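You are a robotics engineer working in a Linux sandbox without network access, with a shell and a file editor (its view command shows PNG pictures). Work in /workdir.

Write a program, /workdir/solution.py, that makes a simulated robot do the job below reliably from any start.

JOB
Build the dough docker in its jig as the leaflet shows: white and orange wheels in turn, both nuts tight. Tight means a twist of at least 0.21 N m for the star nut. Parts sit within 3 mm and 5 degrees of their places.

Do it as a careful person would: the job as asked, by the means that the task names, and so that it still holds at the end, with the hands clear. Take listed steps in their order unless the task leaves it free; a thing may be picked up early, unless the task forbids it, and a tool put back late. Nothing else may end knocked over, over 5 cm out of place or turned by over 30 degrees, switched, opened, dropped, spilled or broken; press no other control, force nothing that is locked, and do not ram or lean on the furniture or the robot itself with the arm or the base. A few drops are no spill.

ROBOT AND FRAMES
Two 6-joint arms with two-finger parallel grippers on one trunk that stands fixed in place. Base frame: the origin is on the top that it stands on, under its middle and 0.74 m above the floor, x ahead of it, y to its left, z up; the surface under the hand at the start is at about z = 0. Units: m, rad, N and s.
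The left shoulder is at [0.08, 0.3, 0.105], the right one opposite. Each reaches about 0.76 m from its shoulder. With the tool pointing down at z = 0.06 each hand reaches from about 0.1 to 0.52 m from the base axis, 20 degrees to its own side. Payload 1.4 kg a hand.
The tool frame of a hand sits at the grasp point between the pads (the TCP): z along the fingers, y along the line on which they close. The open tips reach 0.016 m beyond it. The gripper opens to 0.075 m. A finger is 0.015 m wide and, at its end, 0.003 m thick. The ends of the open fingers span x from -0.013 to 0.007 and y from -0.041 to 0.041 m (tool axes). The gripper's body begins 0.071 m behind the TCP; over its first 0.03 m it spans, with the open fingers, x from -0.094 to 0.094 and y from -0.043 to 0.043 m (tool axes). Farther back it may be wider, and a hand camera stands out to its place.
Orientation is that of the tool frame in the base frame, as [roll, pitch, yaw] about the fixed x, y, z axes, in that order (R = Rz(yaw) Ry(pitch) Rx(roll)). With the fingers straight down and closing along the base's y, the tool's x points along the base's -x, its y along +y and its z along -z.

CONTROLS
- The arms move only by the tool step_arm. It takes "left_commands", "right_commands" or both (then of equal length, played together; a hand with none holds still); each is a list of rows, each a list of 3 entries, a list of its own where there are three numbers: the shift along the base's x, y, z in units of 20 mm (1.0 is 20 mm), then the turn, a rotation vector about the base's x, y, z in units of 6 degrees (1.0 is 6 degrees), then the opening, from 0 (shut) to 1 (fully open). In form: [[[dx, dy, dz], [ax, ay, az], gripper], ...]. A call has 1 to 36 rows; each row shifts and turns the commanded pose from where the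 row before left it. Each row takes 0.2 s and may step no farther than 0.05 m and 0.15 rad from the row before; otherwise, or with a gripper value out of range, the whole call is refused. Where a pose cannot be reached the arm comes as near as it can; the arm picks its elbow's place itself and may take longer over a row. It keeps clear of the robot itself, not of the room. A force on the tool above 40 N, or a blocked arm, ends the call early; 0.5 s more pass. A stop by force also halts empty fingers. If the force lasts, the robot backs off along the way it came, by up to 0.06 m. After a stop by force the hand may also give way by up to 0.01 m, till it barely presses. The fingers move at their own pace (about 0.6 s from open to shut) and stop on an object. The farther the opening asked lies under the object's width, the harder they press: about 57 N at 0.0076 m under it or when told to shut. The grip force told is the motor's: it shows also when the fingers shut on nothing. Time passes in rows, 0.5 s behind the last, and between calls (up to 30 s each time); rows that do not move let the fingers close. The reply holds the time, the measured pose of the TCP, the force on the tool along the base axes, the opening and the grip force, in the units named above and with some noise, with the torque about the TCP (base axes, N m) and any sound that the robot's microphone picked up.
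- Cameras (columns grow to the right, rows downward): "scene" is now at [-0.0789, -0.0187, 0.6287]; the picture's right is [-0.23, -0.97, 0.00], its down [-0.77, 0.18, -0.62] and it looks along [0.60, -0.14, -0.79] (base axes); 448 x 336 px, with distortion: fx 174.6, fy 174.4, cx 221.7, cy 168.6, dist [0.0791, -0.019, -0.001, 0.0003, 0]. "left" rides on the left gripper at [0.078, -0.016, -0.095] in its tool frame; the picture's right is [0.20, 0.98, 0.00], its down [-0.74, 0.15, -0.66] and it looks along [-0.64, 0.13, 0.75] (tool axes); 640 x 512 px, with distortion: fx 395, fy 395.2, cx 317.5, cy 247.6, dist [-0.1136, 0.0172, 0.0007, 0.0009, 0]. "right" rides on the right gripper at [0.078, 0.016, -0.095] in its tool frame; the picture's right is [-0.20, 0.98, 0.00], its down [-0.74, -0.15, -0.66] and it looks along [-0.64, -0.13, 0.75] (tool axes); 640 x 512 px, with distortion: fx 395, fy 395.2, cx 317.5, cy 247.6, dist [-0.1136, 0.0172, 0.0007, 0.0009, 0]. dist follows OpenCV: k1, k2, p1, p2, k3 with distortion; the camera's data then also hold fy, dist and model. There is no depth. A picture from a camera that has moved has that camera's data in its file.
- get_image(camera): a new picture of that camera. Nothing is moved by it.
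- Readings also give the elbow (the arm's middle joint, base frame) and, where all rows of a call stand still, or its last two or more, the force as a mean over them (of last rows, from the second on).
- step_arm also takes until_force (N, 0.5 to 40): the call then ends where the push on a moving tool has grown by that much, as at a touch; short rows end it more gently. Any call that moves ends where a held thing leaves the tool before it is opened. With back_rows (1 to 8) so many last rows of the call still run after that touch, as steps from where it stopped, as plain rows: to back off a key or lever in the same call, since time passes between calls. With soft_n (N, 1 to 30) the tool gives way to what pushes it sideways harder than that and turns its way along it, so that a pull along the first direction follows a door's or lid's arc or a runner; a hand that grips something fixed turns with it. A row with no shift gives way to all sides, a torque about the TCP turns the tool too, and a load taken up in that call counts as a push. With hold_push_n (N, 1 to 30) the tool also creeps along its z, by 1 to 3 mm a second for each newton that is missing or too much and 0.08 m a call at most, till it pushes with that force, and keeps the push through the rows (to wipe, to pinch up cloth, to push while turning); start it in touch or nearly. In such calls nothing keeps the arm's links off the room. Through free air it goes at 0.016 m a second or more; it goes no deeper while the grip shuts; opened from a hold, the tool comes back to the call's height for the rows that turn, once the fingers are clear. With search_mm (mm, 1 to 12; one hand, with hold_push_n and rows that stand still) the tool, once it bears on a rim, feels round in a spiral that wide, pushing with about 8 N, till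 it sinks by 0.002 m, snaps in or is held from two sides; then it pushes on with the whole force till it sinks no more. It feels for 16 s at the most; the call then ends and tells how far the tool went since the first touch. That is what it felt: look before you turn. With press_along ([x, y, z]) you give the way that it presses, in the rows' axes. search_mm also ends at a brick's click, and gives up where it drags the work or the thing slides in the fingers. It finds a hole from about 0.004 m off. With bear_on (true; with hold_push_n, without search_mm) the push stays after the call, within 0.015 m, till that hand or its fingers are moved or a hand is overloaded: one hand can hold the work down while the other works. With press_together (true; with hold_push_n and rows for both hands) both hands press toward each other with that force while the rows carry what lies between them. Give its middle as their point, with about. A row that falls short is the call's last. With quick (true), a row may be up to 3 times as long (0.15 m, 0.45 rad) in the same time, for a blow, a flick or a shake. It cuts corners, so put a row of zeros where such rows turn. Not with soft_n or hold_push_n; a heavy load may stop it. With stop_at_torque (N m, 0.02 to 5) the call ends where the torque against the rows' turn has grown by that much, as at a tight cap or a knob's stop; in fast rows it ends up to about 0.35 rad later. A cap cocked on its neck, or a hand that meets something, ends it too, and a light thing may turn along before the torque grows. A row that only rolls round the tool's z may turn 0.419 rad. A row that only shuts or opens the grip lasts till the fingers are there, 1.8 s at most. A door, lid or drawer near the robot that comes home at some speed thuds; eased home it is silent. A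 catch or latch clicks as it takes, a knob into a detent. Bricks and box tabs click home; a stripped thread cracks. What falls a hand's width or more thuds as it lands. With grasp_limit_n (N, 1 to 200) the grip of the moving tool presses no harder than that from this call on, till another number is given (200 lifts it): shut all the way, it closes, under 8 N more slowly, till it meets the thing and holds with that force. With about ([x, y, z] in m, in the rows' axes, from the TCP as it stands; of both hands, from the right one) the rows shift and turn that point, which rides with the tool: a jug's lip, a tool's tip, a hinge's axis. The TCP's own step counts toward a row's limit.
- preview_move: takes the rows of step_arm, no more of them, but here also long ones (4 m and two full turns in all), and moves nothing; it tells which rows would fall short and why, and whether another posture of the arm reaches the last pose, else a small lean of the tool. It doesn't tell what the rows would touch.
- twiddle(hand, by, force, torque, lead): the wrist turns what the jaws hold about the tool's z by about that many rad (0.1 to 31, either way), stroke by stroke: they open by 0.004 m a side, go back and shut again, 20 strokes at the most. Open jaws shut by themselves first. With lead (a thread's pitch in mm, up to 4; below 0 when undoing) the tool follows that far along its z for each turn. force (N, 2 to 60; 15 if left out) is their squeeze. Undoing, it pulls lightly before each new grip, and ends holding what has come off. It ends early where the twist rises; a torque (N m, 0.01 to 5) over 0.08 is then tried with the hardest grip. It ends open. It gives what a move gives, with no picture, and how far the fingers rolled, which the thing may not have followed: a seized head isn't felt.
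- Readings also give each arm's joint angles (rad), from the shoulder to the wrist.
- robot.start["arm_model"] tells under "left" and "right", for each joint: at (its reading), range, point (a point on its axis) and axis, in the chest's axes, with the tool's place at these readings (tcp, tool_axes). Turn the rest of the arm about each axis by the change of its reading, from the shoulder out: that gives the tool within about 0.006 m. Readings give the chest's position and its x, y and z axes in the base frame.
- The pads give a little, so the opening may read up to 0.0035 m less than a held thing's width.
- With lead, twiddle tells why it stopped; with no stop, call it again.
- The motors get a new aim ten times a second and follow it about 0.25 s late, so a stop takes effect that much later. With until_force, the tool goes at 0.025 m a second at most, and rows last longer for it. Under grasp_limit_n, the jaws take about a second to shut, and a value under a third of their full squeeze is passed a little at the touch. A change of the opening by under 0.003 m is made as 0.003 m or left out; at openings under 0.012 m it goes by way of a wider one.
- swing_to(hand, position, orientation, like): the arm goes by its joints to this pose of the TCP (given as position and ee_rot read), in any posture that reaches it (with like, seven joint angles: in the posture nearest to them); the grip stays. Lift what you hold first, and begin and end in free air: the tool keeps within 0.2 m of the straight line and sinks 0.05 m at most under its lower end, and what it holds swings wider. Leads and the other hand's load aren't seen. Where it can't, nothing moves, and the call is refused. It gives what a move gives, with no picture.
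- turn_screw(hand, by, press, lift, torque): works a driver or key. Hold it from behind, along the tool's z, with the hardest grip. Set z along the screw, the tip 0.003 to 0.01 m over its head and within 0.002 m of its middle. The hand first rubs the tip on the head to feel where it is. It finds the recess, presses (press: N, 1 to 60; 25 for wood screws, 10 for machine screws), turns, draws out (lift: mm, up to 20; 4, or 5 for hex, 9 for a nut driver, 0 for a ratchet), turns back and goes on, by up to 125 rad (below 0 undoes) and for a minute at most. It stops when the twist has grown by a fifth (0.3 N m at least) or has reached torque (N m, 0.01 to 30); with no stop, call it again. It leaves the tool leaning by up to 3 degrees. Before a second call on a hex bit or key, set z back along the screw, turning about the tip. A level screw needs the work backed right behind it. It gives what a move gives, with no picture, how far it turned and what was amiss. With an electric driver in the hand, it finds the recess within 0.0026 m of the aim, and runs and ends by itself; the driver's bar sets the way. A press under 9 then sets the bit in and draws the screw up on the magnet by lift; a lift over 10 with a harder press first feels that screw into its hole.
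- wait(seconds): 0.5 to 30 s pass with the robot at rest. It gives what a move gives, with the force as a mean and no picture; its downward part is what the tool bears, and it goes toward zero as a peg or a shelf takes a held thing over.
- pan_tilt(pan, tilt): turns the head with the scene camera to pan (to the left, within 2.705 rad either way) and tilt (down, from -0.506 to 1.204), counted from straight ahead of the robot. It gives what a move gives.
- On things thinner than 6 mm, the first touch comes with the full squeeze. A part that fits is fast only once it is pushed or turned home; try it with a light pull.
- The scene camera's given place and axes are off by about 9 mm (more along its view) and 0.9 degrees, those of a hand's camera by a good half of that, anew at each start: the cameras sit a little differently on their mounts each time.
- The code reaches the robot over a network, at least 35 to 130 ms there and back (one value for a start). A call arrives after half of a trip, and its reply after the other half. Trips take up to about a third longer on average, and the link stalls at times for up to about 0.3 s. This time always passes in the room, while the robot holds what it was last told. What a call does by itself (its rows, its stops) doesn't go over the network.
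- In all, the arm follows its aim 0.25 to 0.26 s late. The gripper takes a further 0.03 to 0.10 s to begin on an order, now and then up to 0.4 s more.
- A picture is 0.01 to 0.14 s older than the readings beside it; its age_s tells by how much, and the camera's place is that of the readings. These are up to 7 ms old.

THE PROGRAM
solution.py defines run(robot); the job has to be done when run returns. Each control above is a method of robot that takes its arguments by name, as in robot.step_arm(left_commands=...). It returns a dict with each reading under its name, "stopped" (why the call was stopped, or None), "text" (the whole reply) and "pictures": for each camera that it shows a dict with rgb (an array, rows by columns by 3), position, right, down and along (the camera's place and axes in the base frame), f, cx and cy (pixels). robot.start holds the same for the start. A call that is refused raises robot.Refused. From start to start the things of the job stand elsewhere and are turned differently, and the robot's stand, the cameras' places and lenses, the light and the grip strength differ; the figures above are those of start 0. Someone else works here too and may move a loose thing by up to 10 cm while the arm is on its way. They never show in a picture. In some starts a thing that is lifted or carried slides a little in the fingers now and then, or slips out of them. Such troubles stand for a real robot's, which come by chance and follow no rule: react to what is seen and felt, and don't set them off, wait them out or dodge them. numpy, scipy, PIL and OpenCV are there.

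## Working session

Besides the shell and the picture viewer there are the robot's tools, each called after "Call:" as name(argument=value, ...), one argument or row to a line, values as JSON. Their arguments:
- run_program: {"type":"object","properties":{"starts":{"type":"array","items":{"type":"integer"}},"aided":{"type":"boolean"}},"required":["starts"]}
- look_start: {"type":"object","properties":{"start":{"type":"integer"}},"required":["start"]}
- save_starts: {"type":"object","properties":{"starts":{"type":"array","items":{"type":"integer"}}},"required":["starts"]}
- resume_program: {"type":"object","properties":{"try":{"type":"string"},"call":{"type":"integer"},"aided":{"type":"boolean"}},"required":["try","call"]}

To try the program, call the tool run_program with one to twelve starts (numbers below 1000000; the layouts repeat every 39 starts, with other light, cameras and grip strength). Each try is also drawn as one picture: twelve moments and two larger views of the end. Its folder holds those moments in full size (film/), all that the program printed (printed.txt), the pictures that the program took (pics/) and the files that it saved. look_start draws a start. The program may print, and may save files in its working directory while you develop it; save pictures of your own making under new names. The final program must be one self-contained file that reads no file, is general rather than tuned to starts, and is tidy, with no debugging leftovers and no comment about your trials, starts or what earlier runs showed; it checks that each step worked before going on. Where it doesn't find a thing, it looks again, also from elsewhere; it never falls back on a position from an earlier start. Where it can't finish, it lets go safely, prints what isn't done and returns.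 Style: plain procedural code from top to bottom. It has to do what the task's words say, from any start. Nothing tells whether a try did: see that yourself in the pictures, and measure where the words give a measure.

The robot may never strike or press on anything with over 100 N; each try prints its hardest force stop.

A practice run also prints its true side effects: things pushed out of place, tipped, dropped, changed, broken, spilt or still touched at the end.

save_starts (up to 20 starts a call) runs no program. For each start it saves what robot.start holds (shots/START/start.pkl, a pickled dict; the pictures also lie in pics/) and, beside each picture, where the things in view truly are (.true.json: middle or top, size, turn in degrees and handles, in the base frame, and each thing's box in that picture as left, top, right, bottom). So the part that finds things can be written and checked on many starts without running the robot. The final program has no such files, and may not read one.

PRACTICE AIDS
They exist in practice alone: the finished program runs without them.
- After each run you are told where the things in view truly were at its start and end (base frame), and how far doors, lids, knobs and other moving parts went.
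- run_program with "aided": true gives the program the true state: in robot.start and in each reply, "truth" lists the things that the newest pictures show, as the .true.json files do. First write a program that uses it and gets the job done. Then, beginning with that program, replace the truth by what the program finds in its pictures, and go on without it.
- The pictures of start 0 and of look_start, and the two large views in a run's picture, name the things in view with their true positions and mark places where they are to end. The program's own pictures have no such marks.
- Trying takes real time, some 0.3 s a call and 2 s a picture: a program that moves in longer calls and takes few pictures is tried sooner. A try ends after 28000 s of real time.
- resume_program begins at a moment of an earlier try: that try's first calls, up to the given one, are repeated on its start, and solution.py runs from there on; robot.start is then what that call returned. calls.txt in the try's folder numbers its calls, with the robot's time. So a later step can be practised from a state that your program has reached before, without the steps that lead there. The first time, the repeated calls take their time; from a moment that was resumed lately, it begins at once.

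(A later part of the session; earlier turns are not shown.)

```bash
cd /workdir; cat src/a_kin.py src/b_shapes.py src/c_motion.py
```

```text
import numpy as np
import cv2
from scipy.spatial import ConvexHull
from scipy.spatial.transform import Rotation

DEG = np.pi / 180
X, Y, Z = np.eye(3)
HANDS = ("left", "right")

# ---------------------------------------------------------------- kinematics
# Joint angles are counted about +z, +y, +y, +y, +z, +x from the pose in which the upper arm
# stands upright and the tool points ahead. A pose is a 4 x 4 matrix, lengths are in metres.

BASE = {"left": np.array([0.06, 0.3, 0.0]), "right": np.array([0.06, -0.3, 0.0])}
SIGNS = {"left": np.array([-1, 1, 1, 1, 1, -1]), "right": np.array([1, 1, 1, 1, -1, 1])}
AXES = np.array([Z, Y, Y, Y, Z, X])
LINKS = np.array([[0, 0, 0], [0.02, 0, 0.105], [0, 0, 0.264], [0.245, 0, 0.06], [0.074, 0, 0], [0, 0, 0]])
WRIST = np.array([-0.044, 0, -0.1663])
TOOL_AT_ZERO = np.array([-Z, Y, X]).T
LOW = np.array([-2.58, -1.536, -1.535, -1.536, -1.535, -2.059])
HIGH = np.array([2.58, 2.059, 1.483, 1.536, 1.535, 2.059])
# How an arm differs from its readings. Rows: joint offsets, flex per N m, play toward the side of the load,
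# shift and turn of the camera, the same of the foot. Calibration starts from what is usual for this type of arm.
ERROR_UNITS = np.array([[DEG] * 6] * 3 + [[0.001] * 3 + [DEG] * 3] * 2)
USUAL_ERRORS = ERROR_UNITS * [[0, 0.33, 0, 0, 0, 0], [0, -0.04, -0.06, -0.3, -0.22, -0.2], [0, -0.07, 0, -0.1, -0.21, -0.05],
                              [0, 0, 0, 0, 0, 0], [0, 0, -1.4, 0, -1.14, 0]]
ERROR_SPREAD = ERROR_UNITS * [[0.6, 0.5, 0.5, 2, 2, 2], [0.01, 0.015, 0.03, 0.08, 0.1, 0.1], [0.03] * 6,
                              [4, 4, 4, 0.4, 0.4, 0.4], [9, 3, 1.2, 0.2, 0.45, 0.01]]
ERRORS = {hand: USUAL_ERRORS.copy() for hand in HANDS}


def turn(axis, angle):
    """Rotation matrices about a unit axis, for one angle or an array of them."""
    k = np.cross(np.eye(3), axis)
    angle = np.asarray(angle, float)[..., None, None]
    return np.eye(3) + np.sin(angle) * k + (1 - np.cos(angle)) * (k @ k)


def pose(position=(0, 0, 0), rotation=np.eye(3)):
    position, rotation = np.asarray(position, float), np.asarray(rotation, float)
    out = np.zeros(np.broadcast_shapes(position.shape[:-1], rotation.shape[:-2]) + (4, 4))
    out[..., :3, :3], out[..., :3, 3], out[..., 3, 3] = rotation, position, 1
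    return out


def inverse(t):
    back = np.swapaxes(t[..., :3, :3], -1, -2)
    return pose(-(back @ t[..., :3, 3:])[..., 0], back)


def apply(t, points):
    return np.asarray(points, float) @ np.swapaxes(t[..., :3, :3], -1, -2) + t[..., None, :3, 3].reshape(
        t.shape[:-2] + (1,) * (np.ndim(points) > 1) + (3,))


def rotvec(rotation):
    return Rotation.from_matrix(rotation).as_rotvec()


def rotmat(vector):
    return Rotation.from_rotvec(vector).as_matrix()


def nudged(t, step):
    """A pose shifted and turned in its own axes by the six numbers of `step`."""
    return t @ pose(step[:3], rotmat(step[3:]))


def difference(t, other):
    between = inverse(t) @ other
    return np.concatenate([between[..., :3, 3], rotvec(between[..., :3, :3])], -1)


def foot(hand, as_read):
    """Where an arm stands: truly, or as the robot's readings take it."""
    return pose(BASE[hand]) if as_read else nudged(pose(BASE[hand]), ERRORS[hand][4])


def chain(hand, q, as_read=False):
    """Tool pose, joint places and joint axes for joint angles of shape (..., 6)."""
    q, base = np.asarray(q, float), foot(hand, as_read)
    rotation, place, places, axes = base[:3, :3], base[:3, 3] + np.zeros(q.shape[:-1] + (3,)), [], []
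    for i in range(6):
        place = place + rotation @ LINKS[i]
        rotation = rotation @ turn(AXES[i], q[..., i])
        places.append(place)
        axes.append(rotation @ AXES[i])
    rotation = rotation @ TOOL_AT_ZERO
    return pose(place - rotation @ WRIST, rotation), np.stack(places, -2), np.stack(axes, -2)


def forward(hand, q, as_read=False):
    return chain(hand, q, as_read)[0]


def backward(hand, tool, as_read=False):
    """Joint angles (elbow up) for tool poses; NaN where the arm is too short."""
    tool = inverse(foot(hand, as_read)) @ tool
    wrist = tool[..., :3, 3] + tool[..., :3, :3] @ WRIST
    q1 = np.arctan2(wrist[..., 1], wrist[..., 0])
    m = turn(Z, -q1) @ tool[..., :3, :3] @ TOOL_AT_ZERO.T
    pitch = np.arctan2(-m[..., 2, 0], m[..., 0, 0])
    q5 = np.arcsin(np.clip(m[..., 1, 0], -1, 1))
    q6 = np.arctan2(-m[..., 1, 2], m[..., 1, 1])
    ahead = np.hypot(wrist[..., 0], wrist[..., 1]) - LINKS[1, 0] - LINKS[4, 0] * np.cos(pitch)
    up = wrist[..., 2] - LINKS[1, 2] + LINKS[4, 0] * np.sin(pitch)
    upper, fore = LINKS[2, 2], np.linalg.norm(LINKS[3])
    cosine = (ahead ** 2 + up ** 2 - upper ** 2 - fore ** 2) / (2 * upper * fore)
    bend = np.arccos(np.where(np.abs(cosine) < 1, cosine, np.nan))
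    q2 = np.arctan2(ahead, up) - np.arctan2(fore * np.sin(bend), upper + fore * np.cos(bend))
    q3 = bend - np.arctan2(LINKS[3, 0], LINKS[3, 2])
    return np.stack([q1, q2, q3, pitch - q2 - q3, q5, q6], -1)


def joint_margin(hand, q):
    """How far the joints are from their stops and from a straight elbow."""
    motors = q - ERRORS[hand][0]
    return np.nan_to_num(np.minimum(np.minimum(motors - LOW, HIGH - motors).min(-1), (q[..., 2] + 1.2) / 2), nan=-9)


def read_pose(reply, hand):
    return pose(reply[hand + "_position"], Rotation.from_euler("xyz", reply[hand + "_ee_rot"]).as_matrix())


def read_joints(reply, hand):
    return SIGNS[hand] * (np.delete(reply[hand + "_joint angles"], 2) - [0, 0, np.pi / 2, 0, np.pi / 2, 0])


# ---------------------------------------------------------------- shapes of the things
# A shape is a union of convex solids, each given by its corners in millimetres. It holds their
# planes, points along their edges (for fitting to pictures) and points on their skin.

def box(xs, ys, zs):
    return np.array([(x, y, z) for x in xs for y in ys for z in zs], float)


def lathe(*profile, sides=24):
    """Corners of a round solid about z from (radius, height) pairs."""
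    angle = np.arange(sides) * 2 * np.pi / sides
    around = np.c_[np.cos(angle), np.sin(angle), 0 * angle] * (1 + 3.6 / sides ** 2)
    return np.vstack([radius * around + height * Z for radius, height in profile])


def along_x(corners, height):
    return corners[:, [2, 0, 1]] + height * Z


def edge_points(a, b, normal, other_normal, spacing):
    """Rows of point, direction, both face normals and whether the edge is sharp."""
    length = np.linalg.norm(b - a)
    n = max(1, round(length / spacing))
    return [np.r_[a + (b - a) * (i + 0.5) / n, (b - a) / length, normal, other_normal, abs(normal @ other_normal) < 0.5]
            for i in range(n)]


def shape(*solids, holes=(), spacing=3.0):
    """`holes` are the outlines of openings in faces that look up."""
    planes, edges, skin = [], [], []
    for corners in solids:
        hull = ConvexHull(corners)
        planes.append(np.unique(hull.equations.round(6), axis=0))
        for face, (triangle, neighbours) in enumerate(zip(corners[hull.simplices], hull.neighbors)):
            normal = hull.equations[face, :3]
            for k, other in enumerate(neighbours):
                if other > face and normal @ hull.equations[other, :3] < 0.9999:
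                    edges += edge_points(*np.delete(triangle, k, 0), normal, hull.equations[other, :3], spacing)
            n = int(np.ptp(triangle, axis=0).max() / 3) + 1
            i, j = np.tril_indices(n + 1)
            skin.append(np.c_[n - i, i - j, j] @ triangle / n)
    for outline in holes:
        for a, b in zip(outline, np.roll(outline, 1, 0)):
            edges += edge_points(a, b, Z, Z, 3.0)
    edges, corners = np.array(edges), np.vstack(solids) / 1000
    edges[:, 12] += (edges[:, 6:9] == edges[:, 9:12]).all(1)
    edges[:, :3] /= 1000
    return {"planes": np.vstack(planes) * [1, 1, 1, 0.001], "starts": np.cumsum([0] + [len(p) for p in planes[:-1]]),
            "edges": edges, "skin": thinned(np.vstack([corners, np.vstack(skin) / 1000]), 0.003),
            "solids": [solid / 1000 for solid in solids],
            "middle": (corners.min(0) + corners.max(0)) / 2, "half": np.ptp(corners, axis=0) / 2}


def thinned(points, spacing):
    return points[np.sort(np.unique((points / spacing).round(), axis=0, return_index=True)[1])]


def square(x, z, side):
    return np.array([[-1, -1, 0], [1, -1, 0], [1, 1, 0], [-1, 1, 0]]) * side / 2 + [x, 0, z]


def star(radius, z):
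    angle = np.arange(36) * 10 * DEG
    return np.c_[np.cos(angle), np.sin(angle), 0 * angle] * (radius - 0.85 * np.cos(6 * angle))[:, None] + z * Z


def finger_slabs(side, width):
    """One finger in the tool frame, from its tip up."""
    # z, far edge in x, pad and back in y
    levels = [(14.75, -5.2, 0.13, 2.8), (1.1, -17.5, 0.12, 5.3), (-12.4, -29.8, 0.96, 7.6), (-36, -51, 2.36, 17.4),
              (-60, -85, 5, 25)]
    cuts = [(np.array([(5.7, pad, z), (5.7, back, z), (far, pad, z), (far, pad + 2.8, z)]) + width / 2 * Y) * [1, side, 1]
            for z, far, pad, back in levels]
    return [np.vstack(pair) for pair in zip(cuts, cuts[1:])]


POCKETS = (-0.0585, -0.0035)
SHAPES = {
    "jig": shape(box((-98.3, 98.3), (-47.9, 47.9), (0, 17.4)), box((73.2, 88.8), (-19.7, 19.7), (17, 70)),
                 box((73.2, 88.8), (-19.7, -12.5), (69, 89.6)), box((73.2, 88.8), (12.5, 19.7), (69, 89.6)),
                 holes=[square(1000 * x, 17.4, 15.1) for x in POCKETS]
                 + [lathe((3.9, 18.8), sides=10) + [x, y, 0] for x in (-85.5, 85.5) for y in (-36.05, 36.05)], spacing=5),
    "rack": shape(box((-85, 85), (-34, 34), (0, 24)), holes=[square(x, 24, 17.4) for x in (-60, -15)], spacing=5),
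    "bolt": shape(box((-7, 7), (-7, 7), (0, 8)), lathe((4, 8), (4, 135.2), sides=16),
                  lathe((3.9, 135.2), (3.9, 149), (3, 150), sides=16), spacing=2),
    "thread": shape(lathe((3.9, 135.2), (3.9, 149), (3, 150), sides=16), holes=[lathe((3, 150), sides=16)], spacing=1.5),
    "side arm": shape(box((-40.9, 40.9), (-11.95, 11.95), (0, 8)),
                      holes=[lathe((4.6, 8), sides=12) + [x, 0, 0] for x in (-27.5, 27.5)]),
    "wheel": shape(lathe((14.2, 0), (15, 0.8), (15, 21.2), (14.2, 22)),
                   *[along_x(lathe((2.75, 14), (1.35, 27.7), (0.6, 28.5), sides=8), 11) @ turn(Z, i * 36 * DEG).T
                     for i in range(10)], holes=[lathe((5.7, 22), sides=12)]),
    "handle": shape(lathe((8.8, 0), (8.8, 112)), along_x(lathe((6.4, 8), (6.4, 31), sides=16), 56),
                    along_x(lathe((6.4, 29.5), (10.8, 42), (10.8, 115), (7.3, 120.5), sides=16), 56)),
    "nut": shape(np.vstack([star(15.13, 6.5), star(15.13, 14.8), star(14, 16)]), lathe((8, 0), (8, 7.5), sides=12),
                 holes=[lathe((3.9, 16), sides=10)]),
}
FINGERS = {side: shape(*finger_slabs(side, 0)) for side in (-1, 1)}
PALM = shape(box((-94, 10), (-50, 50), (-100, -59)), spacing=8)


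def gripper(width):
    """The gripper's shapes with their poses in the tool frame."""
    return [(FINGERS[side], pose(side * width / 2 * Y)) for side in (-1, 1)] + [(PALM, np.eye(4))]


def distance_to(model, points):
    """Signed distance (a slight underestimate near corners) of points given in the shape's frame."""
    heights = points @ model["planes"][:, :3].T + model["planes"][:, 3]
    return np.maximum.reduceat(heights, model["starts"], -1).min(-1)


def hidden(model, eye, points, margin):
    """Which points the shape, grown by the margin, hides from the eye."""
    at_eye = model["planes"][:, :3] @ eye + model["planes"][:, 3] - margin
    at_point = points @ model["planes"][:, :3].T + model["planes"][:, 3] - margin
    crossing = at_eye / (at_eye - at_point + 1e-12)
    enter = np.where(at_eye > 0, np.where(at_point > 0, 2, crossing), 0)
    leave = np.where((at_eye <= 0) & (at_point > 0), crossing, 1)
    return (np.maximum.reduceat(enter, model["starts"], 1) < np.minimum.reduceat(leave, model["starts"], 1)).any(1)


# ---------------------------------------------------------------- moving the soft arms
# A link stands at motor angle + offset + flex and play under gravity + backlash. A motor stops short of
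# its command by a friction lag, which is learned for both directions and fed forward.

ARM = {hand: {"slack": np.zeros(6), "lag": np.zeros((2, 6)), "grip": 1.0, "held": None} for hand in HANDS}
BACKLASH = np.array([0.16, 0.05, 0.02, 0.03, 0.04, 0.04]) * DEG
FRICTION = np.array([0.46, 0.5, 0.5, 1.2, 0.92, 0.75]) * DEG
STIFFNESS = np.array([80, 80, 80, 10, 10, 10])  # N m per rad


def gravity_torque(hand, q):
    tool, places, axes = chain(hand, q)
    masses = ((0.9, 1, places[..., 2, :]), (0.7, 2, places[..., 3, :]), (0.6, 3, places[..., 4, :]),
              (0.8, 5, apply(tool, [-0.03, 0, -0.1])))
    return sum(9.8 * mass * (np.arange(6) <= last) * np.cross(axes, where[..., None, :] - places)[..., 2]
               for mass, last, where in masses)


def error_causes(hand, q):
    """The factors of the first three rows of an arm's errors."""
    torque = gravity_torque(hand, q)
    return np.stack([np.ones_like(torque), torque, np.tanh(torque / 0.15)], -2)


def link_errors(hand, q, slack):
    return (ERRORS[hand][:3] * error_causes(hand, q)).sum(-2) + BACKLASH * slack


def friction_lag(hand, q, way):
    """How far commands must lead joints that move this way (+1, -1 or 0)."""
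    load = gravity_torque(hand, q) * [0, 1, 1, 0, 0, 0] * DEG
    return way * (FRICTION + 0.105 * np.abs(load) + np.where(way > 0, *ARM[hand]["lag"])) + 0.03 * load


def joints(hand):
    """The links' true angles now."""
    arm = ARM[hand]
    return arm["motors"] + link_errors(hand, arm["motors"], arm["slack"])


def tool_pose(hand):
    return forward(hand, joints(hand))


def follow_motors(arm, motors):
    arm["slack"] = np.clip(arm["slack"] - (motors - arm["motors"]) / BACKLASH, -1, 1)
    arm["motors"] = motors


def take_readings(reply):
    for hand, arm in ARM.items():
        motors = backward(hand, read_pose(reply, hand), as_read=True)
        if not np.abs(motors - read_joints(reply, hand)).max() < DEG:
            motors = read_joints(reply, hand)
        arm.setdefault("motors", motors)
        follow_motors(arm, motors)
        arm["width"] = reply[hand + "_width"]
        arm["reply"] = reply


def reset_command(robot, hand):
    """Makes the commanded pose known again: it is set to where the hand is."""
    reply = ARM[hand]["reply"]
    ARM[hand]["command"] = read_pose(reply, hand)
    take_readings(robot.swing_to(hand=hand, position=reply[hand + "_position"], orientation=reply[hand + "_ee_rot"],
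                                 like=reply[hand + "_joint angles"]))


def play(robot, hand, commands):
    """Sends joint commands as rows. False if the robot cut them short."""
    arm, rows = ARM[hand], []
    for goal in forward(hand, np.clip(commands, LOW + 0.002, HIGH - 0.002), as_read=True):
        shift = goal[:3, 3] - arm["command"][:3, 3]
        spin = rotvec(goal[:3, :3] @ arm["command"][:3, :3].T)
        n = int(max(np.linalg.norm(shift) / 0.049, np.linalg.norm(spin) / 0.148)) + 1
        rows += [[(shift / n / 0.02).tolist(), (spin / n / (6 * DEG)).tolist(), float(arm["grip"])]] * n
        arm["command"] = goal
    for first in range(0, len(rows), 36):
        reply = robot.step_arm(**{hand + "_commands": rows[first:first + 36]})
        if reply["stopped"] or "out of reach" in reply["text"]:
            print("cut short:", reply["stopped"] or reply["text"].split("time_s")[0])
            take_readings(reply)
            reset_command(robot, hand)
            return False
    arm["reply"] = reply
    return True


def follow(robot, hand, path, free=False, boost=0.0, torque=0.0):
    """Takes the links through a path of true joint angles, one per row. A move in `free` air teaches the lag."""
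    arm = ARM[hand]
    path, start, before = np.atleast_2d(path), joints(hand), arm["motors"]
    way, rest = np.zeros_like(path), start.copy()
    for i, q in enumerate(path):
        moves = np.abs(q - rest) > 0.06 * DEG
        way[i] = np.where(moves, np.sign(q - rest), way[i - 1] if i else 0)
        rest[moves] = q[moves]
    motors = path - link_errors(hand, path - ERRORS[hand][0], np.where(way, -way, arm["slack"]))
    commands = motors + friction_lag(hand, motors, way) + boost * way + torque / STIFFNESS
    if not play(robot, hand, np.vstack([commands[0] - (path[0] - start), commands, commands[-1]])):
        return False
    for passed in motors[:-2]:
        follow_motors(arm, passed)
    take_readings(arm["reply"])
    short = (motors[-1] - arm["motors"]) * way[-1] + boost
    moved = (arm["motors"] - before) * way[-1] > 0.3 * DEG
    arm["lag"] += 0.15 * free * moved * np.clip(short, -0.5 * DEG, 0.5 * DEG) * [way[-1] > 0, way[-1] < 0]
    return True


def joint_line(hand, start, goal, speed=0.035):
    """An eased straight line in joint space, with at most `speed` metres a row."""
    tools = forward(hand, np.linspace(start, goal, 9))
    length = max(np.linalg.norm(np.diff(tools[:, :3, 3], axis=0), axis=1).sum(), 0.3 * np.abs(goal - start).max())
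    n = int(1.5 * length / speed) + 2
    share = np.linspace(0, 1, n + 1)[1:, None]
    return start + (goal - start) * share ** 2 * (3 - 2 * share)


def straight_line(hand, goal, speed, start=None):
    """Joint angles along a straight line of the tool, with at most `speed` metres a row."""
    start = tool_pose(hand) if start is None else start
    shift, spin = goal[:3, 3] - start[:3, 3], rotvec(goal[:3, :3] @ start[:3, :3].T)
    n = int(max(np.linalg.norm(shift), 0.15 * np.linalg.norm(spin)) / speed) + 1
    share = np.linspace(0, 1, n + 1)[1:, None]
    return backward(hand, pose(start[:3, 3] + share * shift, rotmat(share * spin) @ start[:3, :3]))


def slide(robot, hand, goal, speed=0.008, free=False):
    path = straight_line(hand, goal, speed)
    return np.isfinite(path).all() and follow(robot, hand, path, free)


def press(robot, hand, goal, point, force, speed=0.002):
    """Like slide, while a point of the hand bears on something with this force."""
    path = straight_line(hand, goal, speed)
    tools, places, axes = chain(hand, path)
    torque = np.cross(axes, apply(tools, point)[:, None] - places) @ force
    return np.isfinite(path).all() and follow(robot, hand, path, torque=torque)


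def lift(robot, hand, height):
    """Raises the hand: straight up as far as the arm can, and from there by the shoulder."""
    tool = tool_pose(hand)
    line = straight_line(hand, pose(height * Z) @ tool, 0.008)
    able = int(np.cumprod(joint_margin(hand, line) > 0.02).sum())
    path = np.vstack([joints(hand), line[:able]])
    step = height / len(line) / max(np.linalg.norm((tool[:3, 3] - BASE[hand])[:2]) - 0.02, 0.15)
    arc = path[-1] - np.outer(np.arange(1, len(line) - able + 1), step * np.eye(6)[1])
    return follow(robot, hand, np.vstack([path[1:], arc]), free=able == len(line))


def settle(robot, hand, goal, point=(0, 0, 0.012), tolerance=(0.6, 0.6, 0.8), tries=8):
    """Brings a point of the hand to where it is at the goal pose, to within so many millimetres.

    A sticking joint cannot make a tiny step, so each try moves only the joints that help most,
    and a wrist joint takes a run-up.
    """
    weights = np.r_[1000 / np.array(tolerance), [1 / (0.8 * DEG)] * 3]
    boosts = np.zeros((2, 6))
    for attempt in range(tries + 1):
        q = joints(hand)
        tool, places, axes = chain(hand, q)
        here = apply(tool, point)
        miss = weights * np.r_[apply(goal, point) - here, rotvec(goal[:3, :3] @ tool[:3, :3].T)]
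        if miss @ miss < 1.5 or attempt == tries:
            return miss @ miss < 6
        slopes = weights[:, None] * np.c_[np.cross(axes, here - places), axes].T
        best = (np.inf, None)
        for choice in range(1, 64):
            used = choice >> np.arange(6) & 1
            step = np.linalg.lstsq(slopes * used, miss, rcond=None)[0] * used
            step[:3] = np.sign(step[:3]) * np.maximum(np.abs(step[:3]), 0.22 * DEG)
            cost = ((miss - slopes @ step) ** 2).sum() + ((slopes * used * 0.1 * DEG) ** 2).sum()
            best = min(best, (cost, step), key=lambda option: option[0])
        step = best[1]
        run_up = np.sign(step) * (np.abs(step) < 0.35 * DEG) * (np.arange(6) > 2) * 0.6 * DEG
        path = [q + step - run_up] * 3 * int(run_up.any()) + [q + step - run_up / 2, q + step]
        if not follow(robot, hand, path, True, np.where(step > 0, *boosts)):
            return False
        short = (q + step - joints(hand)) * np.sign(step)
        boosts += 0.6 * np.clip(short, -0.3 * DEG, 0.3 * DEG) * [step > 0, step < 0]


def set_grip(robot, hand, width, force=200):
    """Opens the jaws to a width, or shuts them with at most this force."""
    ARM[hand]["grip"] = min(width / 0.075, 1.0)
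    rows = {hand + "_commands": [[[0, 0, 0], [0, 0, 0], float(ARM[hand]["grip"])]]}
    take_readings(robot.step_arm(grasp_limit_n=force, **rows))
    return ARM[hand]["width"]
```

```bash
cd /workdir; cat src/d_vision.py src/e_calib.py
```

```text
# ---------------------------------------------------------------- seeing

MOUNT = {"left": pose([0.0778, -0.0161, -0.0946], turn(Z, 78.3 * DEG) @ turn(X, -41.03 * DEG)),
         "right": pose([0.0779, 0.0161, -0.0952], turn(Z, 101.7 * DEG) @ turn(X, -41.03 * DEG))}
# Colours relative to the table's, as logarithms of red / green, green / blue and green.
COLOURS = {"table": [(0, 0, 0.2), (0, 0, -0.1), (0, 0.05, -0.45)], "white": [(-0.14, -0.26, 0.2), (-0.14, -0.26, -0.15)],
           "orange": [(0.44, 0.43, -0.5)], "blue": [(-0.58, -0.8, -0.55)],
           "black": [(-0.15, -0.3, -0.8), (-0.15, -0.3, -1.3)], "brown": [(0.1, -0.17, -0.9)], "wood": [(0.14, 0.1, -0.3)]}
PREPARED = {}


def mount(hand):
    return nudged(MOUNT[hand], ERRORS[hand][3])


def place_view(view):
    hand = view["hand"]
    view["tool"] = forward(hand, view["motors"] + link_errors(hand, view["motors"], view["slack"]))
    view["camera"] = view["tool"] @ mount(hand)


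def to_pixels(view, points):
    """Pixels of points given in the base frame; far outside the picture if they are out of sight."""
    local = apply(inverse(view["camera"]), points)
    depth = np.maximum(local[:, 2], 1e-4)
    x, y = local[:, 0] / depth, local[:, 1] / depth
    r = np.minimum(x * x + y * y, 3)
    k1, k2, p1, p2 = view["dist"][:4]
    scale = 1 + k1 * r + k2 * r * r
    return np.c_[x * scale + 2 * p1 * x * y + p2 * (r + 2 * x * x),
                 y * scale + p1 * (r + 2 * y * y) + 2 * p2 * x * y] * view["lens"][[0, 1], [0, 1]] + view["lens"][:2, 2]


def on_level(view, pixels, height):
    """Where the rays through pixels meet a level plane; NaN above the horizon."""
    flat = cv2.undistortPoints(np.array(pixels, float).reshape(-1, 1, 2), view["lens"], view["dist"])[:, 0]
    rays = np.c_[flat, np.ones(len(flat))] @ view["camera"][:3, :3].T
    reach = (height - view["camera"][2, 3]) / rays[:, 2]
    return view["camera"][:3, 3] + rays * np.where(reach > 0, reach, np.nan)[:, None]


def in_picture(pixels, border=4):
    return ((pixels > border) & (pixels < np.array([639, 511]) - border)).all(1)


def make_view(hand, picture):
    arm = ARM[hand]
    camera = pose(picture["position"], Rotation.from_matrix(
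        np.array([picture["right"], picture["down"], picture["along"]]).T).as_matrix())
    view = {"hand": hand, "motors": backward(hand, camera @ inverse(MOUNT[hand]), as_read=True),
            "slack": arm["slack"].copy(), "width": arm["width"], "dist": np.array(picture["dist"], float), "sightings": [],
            "lens": np.array([[picture["f"], 0, picture["cx"]], [0, picture["fy"], picture["cy"]], [0, 0, 1]])}
    place_view(view)
    rgb = cv2.GaussianBlur(np.asarray(picture["rgb"], np.float32), (0, 0), 0.7) + 3
    smooth = np.log(cv2.GaussianBlur(rgb, (0, 0), 0.9))
    tones = np.dstack([smooth[..., 0] - smooth[..., 1], smooth[..., 1] - smooth[..., 2], smooth[..., 1]])
    sample = tones[::4, ::4].reshape(-1, 3)
    woody = sample[(sample[:, 0] + sample[:, 1] > 0.3) & (sample[:, 1] > 0.18) & (sample[:, 1] < 0.75)]
    woody = woody[woody[:, 2] >= np.median(woody[:, 2]) - 0.15] if len(woody) else woody
    if len(woody) > 2500 or "table" not in arm:
        arm["table"] = np.median(woody if len(woody) else sample, axis=0)
    tones = (tones - arm["table"]).astype(np.float32)
    gaps = [np.min([((tones - np.float32(c)) ** 2) @ np.float32([1, 1, 0.12]) for c in shades], axis=0)
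            for shades in COLOURS.values()]
    view.update(colours=np.argmin(gaps, axis=0).astype(np.uint8), rgb=picture["rgb"], light=np.exp(arm["table"][2]))
    return view


def prepared(view):
    """A view's picture evened out for brightness, and how clear its edges are for eight directions of their normal."""
    if PREPARED.get("view") is not view:
        image = np.sqrt((cv2.GaussianBlur(np.asarray(view["rgb"], np.float32), (0, 0), 0.7) + 3) / np.float32(view["light"]))
        dx, dy = (cv2.Sobel(cv2.GaussianBlur(image, (0, 0), 1.0), -1, *order) / 8 for order in ((1, 0), (0, 1)))
        xx, xy, yy = (dx * dx).sum(2), (dx * dy).sum(2), (dy * dy).sum(2)
        maps = []
        for angle in np.arange(8) * np.pi / 8:
            c, s = np.cos(angle, dtype=np.float32), np.sin(angle, dtype=np.float32)
            across = c * c * xx + 2 * c * s * xy + s * s * yy
            maps.append(np.maximum(3 * across - 2 * (xx + yy), 0) / (xx + yy + np.float32(0.02 ** 2)))
        PREPARED.update(view=view, image=image, edges=np.array(maps))
    return PREPARED


def unhidden(view, model, where, points, blockers):
    """Which points of a shape at a pose are in sight of the camera."""
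    eye = view["camera"][:3, 3]
    world = apply(where, points)
    keep = in_picture(to_pixels(view, world))
    for other, place, margin in [(model, where, -0.0003)] + [(*blocker, 0.0012) for blocker in blockers]:
        back = inverse(place)
        keep[keep] = ~hidden(other, apply(back, eye), apply(back, world[keep]), margin)
    return keep


def visible_edges(view, model, where, blockers):
    """The edge points that show in a view. Their last column tells which of them lie on the outline."""
    edges = model["edges"]
    rays = apply(inverse(where), view["camera"][:3, 3]) - edges[:, :3]
    rays /= np.linalg.norm(rays, axis=1)[:, None]
    one, other = (rays * edges[:, 6:9]).sum(1), (rays * edges[:, 9:12]).sum(1)
    drawn = (one * other < 0) | (edges[:, 12] > 0) & (np.minimum(one, other) > 0.2)
    edges = np.c_[edges, one * other < 0][drawn & (np.abs((rays * edges[:, 3:6]).sum(1)) < 0.95)]
    return edges[unhidden(view, model, where, edges[:, :3], blockers)]


def edge_pixels(view, where, edges):
    """Pixels and normals of edge points. Blur draws an outline in by a fifth of a pixel."""
    pixels, along, outward = (to_pixels(view, apply(where, edges[:, :3] + 1e-4 * step))
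                              for step in (0, edges[:, 3:6], edges[:, 6:9] + edges[:, 9:12]))
    normals = (along - pixels)[:, ::-1] * [-1, 1] / np.linalg.norm(along - pixels, axis=1)[:, None]
    return pixels - 0.2 * normals * (np.sign(((outward - pixels) * normals).sum(1)) * edges[:, -1])[:, None], normals


def nearest_edges(view, pixels, normals, reach):
    """Offset along each normal to the likeliest edge in the picture, and that edge's clearness (0 to 1)."""
    offsets = np.arange(-np.ceil(2 * reach) - 1, np.ceil(2 * reach) + 1.1, 0.5)
    line = pixels[:, None] + offsets[:, None] * normals[:, None]
    image = prepared(view)["image"]
    profile = sum(cv2.remap(image, (line + side * normals[:, None, ::-1] * [-1, 1]).astype(np.float32), None,
                            cv2.INTER_LINEAR, borderMode=cv2.BORDER_REPLICATE) for side in (-1, 0, 1)) / 3
    slope = np.linalg.norm(profile[:, 2:] - profile[:, :-2], axis=2)
    left, middle, right = slope[:, :-2], slope[:, 1:-1], slope[:, 2:]
    peak = offsets[2:-2] + 0.25 * (left - right) / np.minimum(left - 2 * middle + right, -1e-9)
    clear = np.where((middle >= left) & (middle >= right), middle ** 2 / (middle ** 2 + 0.035 ** 2), 0)
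    pick = np.arange(len(pixels)), (clear * np.sqrt(middle) * np.exp(-0.5 * (peak / reach) ** 2)).argmax(1)
    return np.where(clear[pick] > 0, peak[pick], 0), clear[pick]


def refine(view, model, where, expected, spread, blockers=(), reach=3.0):
    """Fits a shape's edges to the picture. The columns of `spread` are ways in which it may be off the expected pose."""
    prior = np.linalg.inv(spread @ spread.T)
    for reach in np.geomspace(reach, 0.9, 7):
        edges = visible_edges(view, model, where, blockers)
        if len(edges) < 12:
            return None
        pixels, normals = edge_pixels(view, where, edges)
        offsets, clear = nearest_edges(view, pixels, normals, reach)
        moves = [np.tile(axis, (len(edges), 1)) for axis in np.eye(3)] + [np.cross(a, edges[:, :3]) for a in np.eye(3)]
        moved = np.array([to_pixels(view, apply(where, edges[:, :3] + 1e-5 * move)) for move in [0] + moves])
        slopes = ((moved[1:] - moved[0]) * normals).sum(2).T / 1e-5
        trust = clear * np.where(edges[:, 2] < 0.0005, 0.15, 1) / 0.7 ** 2
        step = np.zeros(6)
        for _ in range(3):
            weights = trust / (1 + ((offsets - slopes @ step) / (0.7 * reach)) ** 2) ** 2
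            information, pull = slopes.T @ (slopes * weights[:, None]), slopes.T @ (weights * offsets)
            step = np.linalg.solve(information + prior, pull + prior @ difference(where, expected))
        where = nudged(where, step)
    misses = offsets - slopes @ step
    return {"pose": where, "information": information, "pull": pull - information @ step, "count": len(edges),
            "score": np.mean(clear * (np.abs(misses) < 1.0)), "debug": (pixels, normals, misses, clear, edges), "slopes": slopes}


def colour_map(view, colour):
    return (view["colours"] == list(COLOURS).index(colour)).astype(np.float32)


def inner_pixels(view, model, where, blockers=()):
    """Rows and columns of pixels that surely show the shape at this pose."""
    mask = np.zeros((512, 640), np.uint8)
    for corners in model["solids"]:
        outline = cv2.convexHull(np.clip(to_pixels(view, apply(where, corners)), -5000, 5000).round().astype(np.int32))
        cv2.fillConvexPoly(mask, outline, 1)
    points = model["skin"][unhidden(view, model, where, model["skin"], blockers)]
    u, v = to_pixels(view, apply(where, points)).round().astype(int).T
    inside = cv2.erode(mask, np.ones((7, 7)))[v, u] > 0
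    return v[inside], u[inside]


def colour_share(view, model, where, colour, blockers=()):
    shown = colour_map(view, colour)[inner_pixels(view, model, where, blockers)]
    return shown.sum() / (len(shown) + 2)


def search(view, model, guess, radius, yaws=(0,), colour=None, blockers=()):
    """The pose near a guess, shifted level and turned about the vertical, that matches the picture best."""
    centre = apply(guess, model["skin"].mean(0))
    spot = to_pixels(view, centre[None])
    reach = int(min(radius * view["lens"][0, 0] / np.linalg.norm(centre - view["camera"][:3, 3]), 70)) + 1
    maps = prepared(view)["edges"]
    if colour:
        maps = maps * (0.3 + 0.7 * cv2.dilate(colour_map(view, colour), np.ones((5, 5))))
    maps = np.pad(maps, ((0, 0), (reach, reach), (reach, reach)))
    best = (0, None)
    for yaw in yaws:
        where = pose(centre) @ pose(rotation=turn(Z, yaw)) @ pose(-centre) @ guess
        edges = visible_edges(view, model, where, blockers)
        if len(edges) < 12:
            continue
        pixels, normals = edge_pixels(view, where, edges[::1 + len(edges) // 150])
        bins = np.round(np.arctan2(normals[:, 1], normals[:, 0]) * 8 / np.pi).astype(int) % 8
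        votes = sum(maps[b, v:v + 2 * reach + 1, u:u + 2 * reach + 1] for b, (u, v) in zip(bins, pixels.round().astype(int)))
        votes = cv2.GaussianBlur(votes, (0, 0), 0.8) / (len(pixels) + 10)
        _, score, _, shift = cv2.minMaxLoc(votes)
        if score > best[0]:
            rays = on_level(view, np.vstack([spot, spot + shift - reach]), centre[2])
            best = (score, pose(rays[1] - rays[0]) @ where)
    return best[1] if best[1] is not None and np.isfinite(best[1]).all() else None


def blobs(view, colour, height, least, most):
    """Middles (at a height) of the patches of a colour that are between `least` and `most` square millimetres big."""
    mask = cv2.morphologyEx(colour_map(view, colour).astype(np.uint8), cv2.MORPH_OPEN, np.ones((5, 5)))
    _, _, stats, middles = cv2.connectedComponentsWithStats(mask)
    found = []
    for area, spot in zip(stats[1:, 4], on_level(view, middles, height)[1:]):
        size = area * (1000 * np.linalg.norm(spot - view["camera"][:3, 3]) / view["lens"][0, 0]) ** 2
        if least < size < most and 0 < spot[0] < 0.68 and abs(spot[1]) < 0.9:
            found.append(spot)
    return found


# For each kind: middle height, apparent size (mm2), yaws to try (degrees), search radius.
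LOOKS = {"jig": (0.02, 17000, range(-45, 46, 3), 0.06), "rack": (0.02, 11000, range(-45, 46, 3), 0.06),
         "handle": (0.08, 3500, range(-45, 46, 5), 0.06), "side arm": (0.006, 1900, range(-90, 90, 6), 0.015),
         "wheel": (0.014, 1100, range(0, 36, 6), 0.008), "nut": (0.012, 750, range(0, 60, 15), 0.006)}
KINDS = (("wheel", "white"), ("wheel", "orange"), ("side arm", "blue"), ("nut", "black"))


def standing(sink, lean):
    """How far a thing on the table may lie from a first guess."""
    return np.diag([0.02, 0.02, sink, lean, lean, 0.3])


def fit_near(view, kind, colour, guess, radius, yaws, spread, blockers=()):
    """The fitted thing near a guess, or None if the picture does not bear it out."""
    model = SHAPES[kind]
    where = search(view, model, guess, radius, yaws, colour, blockers)
    fit = None if where is None else refine(view, model, where, where, spread, blockers, 3 + 250 * min(spread[2, 2], 0.02))
    if fit and fit["score"] > 0.5 and colour_share(view, model, fit["pose"], colour, blockers) > 0.5:
        return dict(fit, kind=kind, colour=colour)
    return None


def detect(view, kind, colour, spread, blockers=()):
    """All things of a kind that stand on the table in this view."""
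    height, size, yaws, radius = LOOKS[kind]
    middle = SHAPES[kind]["skin"].mean(0) * [1, 1, 0] - 0.021 * (kind == "handle") * Z
    fits = [fit_near(view, kind, colour, pose(spot * [1, 1, 0] - middle), radius, np.array(yaws) * DEG, spread, blockers)
            for spot in blobs(view, colour, height, 0.4 * size, 2.2 * size)]
    return [fit for fit in fits if fit]


# ---------------------------------------------------------------- calibrating arms and cameras
# Every sighting of the jig or of a part that lies on the table tells something about the
# arms' errors. All of them are solved together with the jig's place by least squares.

VIEWS = []
WORLD = {"jig": None, "things": [], "hands": [], "places": [], "missed": [],
         "wall": np.full(200, 0.44), "bare": np.zeros((200, 80), bool)}
VIEW_SPREAD = np.array([0.09, 0.02, 0.02, 0.04, 0.04, 0.04]) * DEG  # of the joints, from one view to the next


def add_sighting(view, fit):
    """Keeps a fit as a measurement in the camera's frame. Of a part, only its height and lean are known."""
    covariance = np.linalg.inv(fit["information"] + np.eye(6))
    ray = np.r_[apply(inverse(fit["pose"]), view["camera"][:3, 3]), 0, 0, 0]
    doubt = np.array([0.3, 0.3, 0.25, 1.5, 1.5, 0.7] if fit["kind"] == "jig" else [1e3, 1e3, 0.25, 15, 15, 1e3]) / 1000
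    doubt = np.diag(doubt ** 2) + np.outer(ray, ray) * 0.002 ** 2 * (fit["kind"] != "jig")
    view["sightings"].append({"of jig": fit["kind"] == "jig", "seen": inverse(view["camera"]) @ fit["pose"],
                              "offset": covariance @ fit["pull"],
                              "whiten": np.linalg.cholesky(np.linalg.inv(covariance + doubt)).T})
    if not any(view is other for other in VIEWS):
        VIEWS.append(view)


def levelled(where, height=0.0):
    return pose([*where[:2, 3], height], turn(Z, np.arctan2(where[1, 0], where[0, 0])))


def effect(where, axes, pivots):
    """How turning about these axes moves a thing, as columns of six numbers in its own axes."""
    return np.c_[np.cross(axes, where[:3, 3] - pivots) @ where[:3, :3], axes @ where[:3, :3]].T


def effect_of_nudge(where, frame):
    return np.c_[np.r_[where[:3, :3].T @ frame[:3, :3], np.zeros((3, 3))], effect(where, frame[:3, :3].T, frame[:3, 3])]


def weighed(slope, values):
    """Whitened values, less the part that the joints' scatter explains."""
    wobble = slope[:, :6] * VIEW_SPREAD
    return np.linalg.solve(np.eye(len(slope)) + wobble @ wobble.T, values)


def view_equations(view, tolerance):
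    """Misfits of a view's sightings and their slopes: by its arm's 30 errors, then by the jig's x, y and yaw.

    A sighting counts for less as its squared misfit passes the tolerance.
    """
    hand, misfits, slopes = view["hand"], [], []
    place_view(view)
    _, places, axes = chain(hand, backward(hand, view["tool"]))
    for sighting in view["sightings"]:
        seen, whiten = view["camera"] @ sighting["seen"], sighting["whiten"]
        misfit = whiten @ (difference(seen, WORLD["jig"] if sighting["of jig"] else levelled(seen)) - sighting["offset"])
        slope = whiten @ np.hstack([effect(seen, axes, places) * cause for cause in error_causes(hand, view["motors"])]
                                   + [effect_of_nudge(seen, frame) for frame in (view["camera"], pose(BASE[hand]))]
                                   + [-np.eye(6)[:, [0, 1, 5]] * sighting["of jig"]])
        trust = 1 / np.sqrt(1 + misfit @ weighed(slope, misfit) / tolerance)
        sighting["surprise"] = misfit @ weighed(slope, misfit)  # DEV
        misfits.append(trust * misfit)
        slopes.append(trust * slope)
    return np.concatenate(misfits), np.vstack(slopes)


def calibrate(rounds=2, tolerance=25.0):
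    for _ in range(rounds):
        stiffness = np.r_[ERROR_SPREAD.ravel(), ERROR_SPREAD.ravel(), 1, 1, 1] ** -2.0
        normal = np.diag(stiffness)
        pull = stiffness * np.r_[np.ravel([USUAL_ERRORS - ERRORS[hand] for hand in HANDS]), 0, 0, 0]
        for view in filter(lambda view: view["sightings"], VIEWS):
            misfit, slope = view_equations(view, tolerance)
            columns = np.r_[np.arange(30) + 30 * HANDS.index(view["hand"]), 60:63]
            normal[np.ix_(columns, columns)] += slope.T @ weighed(slope, slope)
            pull[columns] += slope.T @ weighed(slope, misfit)
        step = np.linalg.solve(normal, pull)
        for i, hand in enumerate(HANDS):
            ERRORS[hand] += step[30 * i:30 * i + 30].reshape(5, 6)
        if WORLD["jig"] is not None:
            WORLD["jig"] = nudged(WORLD["jig"], np.r_[step[60:62], 0, 0, 0, step[62]])
    WORLD["normal"] = normal  # DEV
    for view in VIEWS:
        place_view(view)
```

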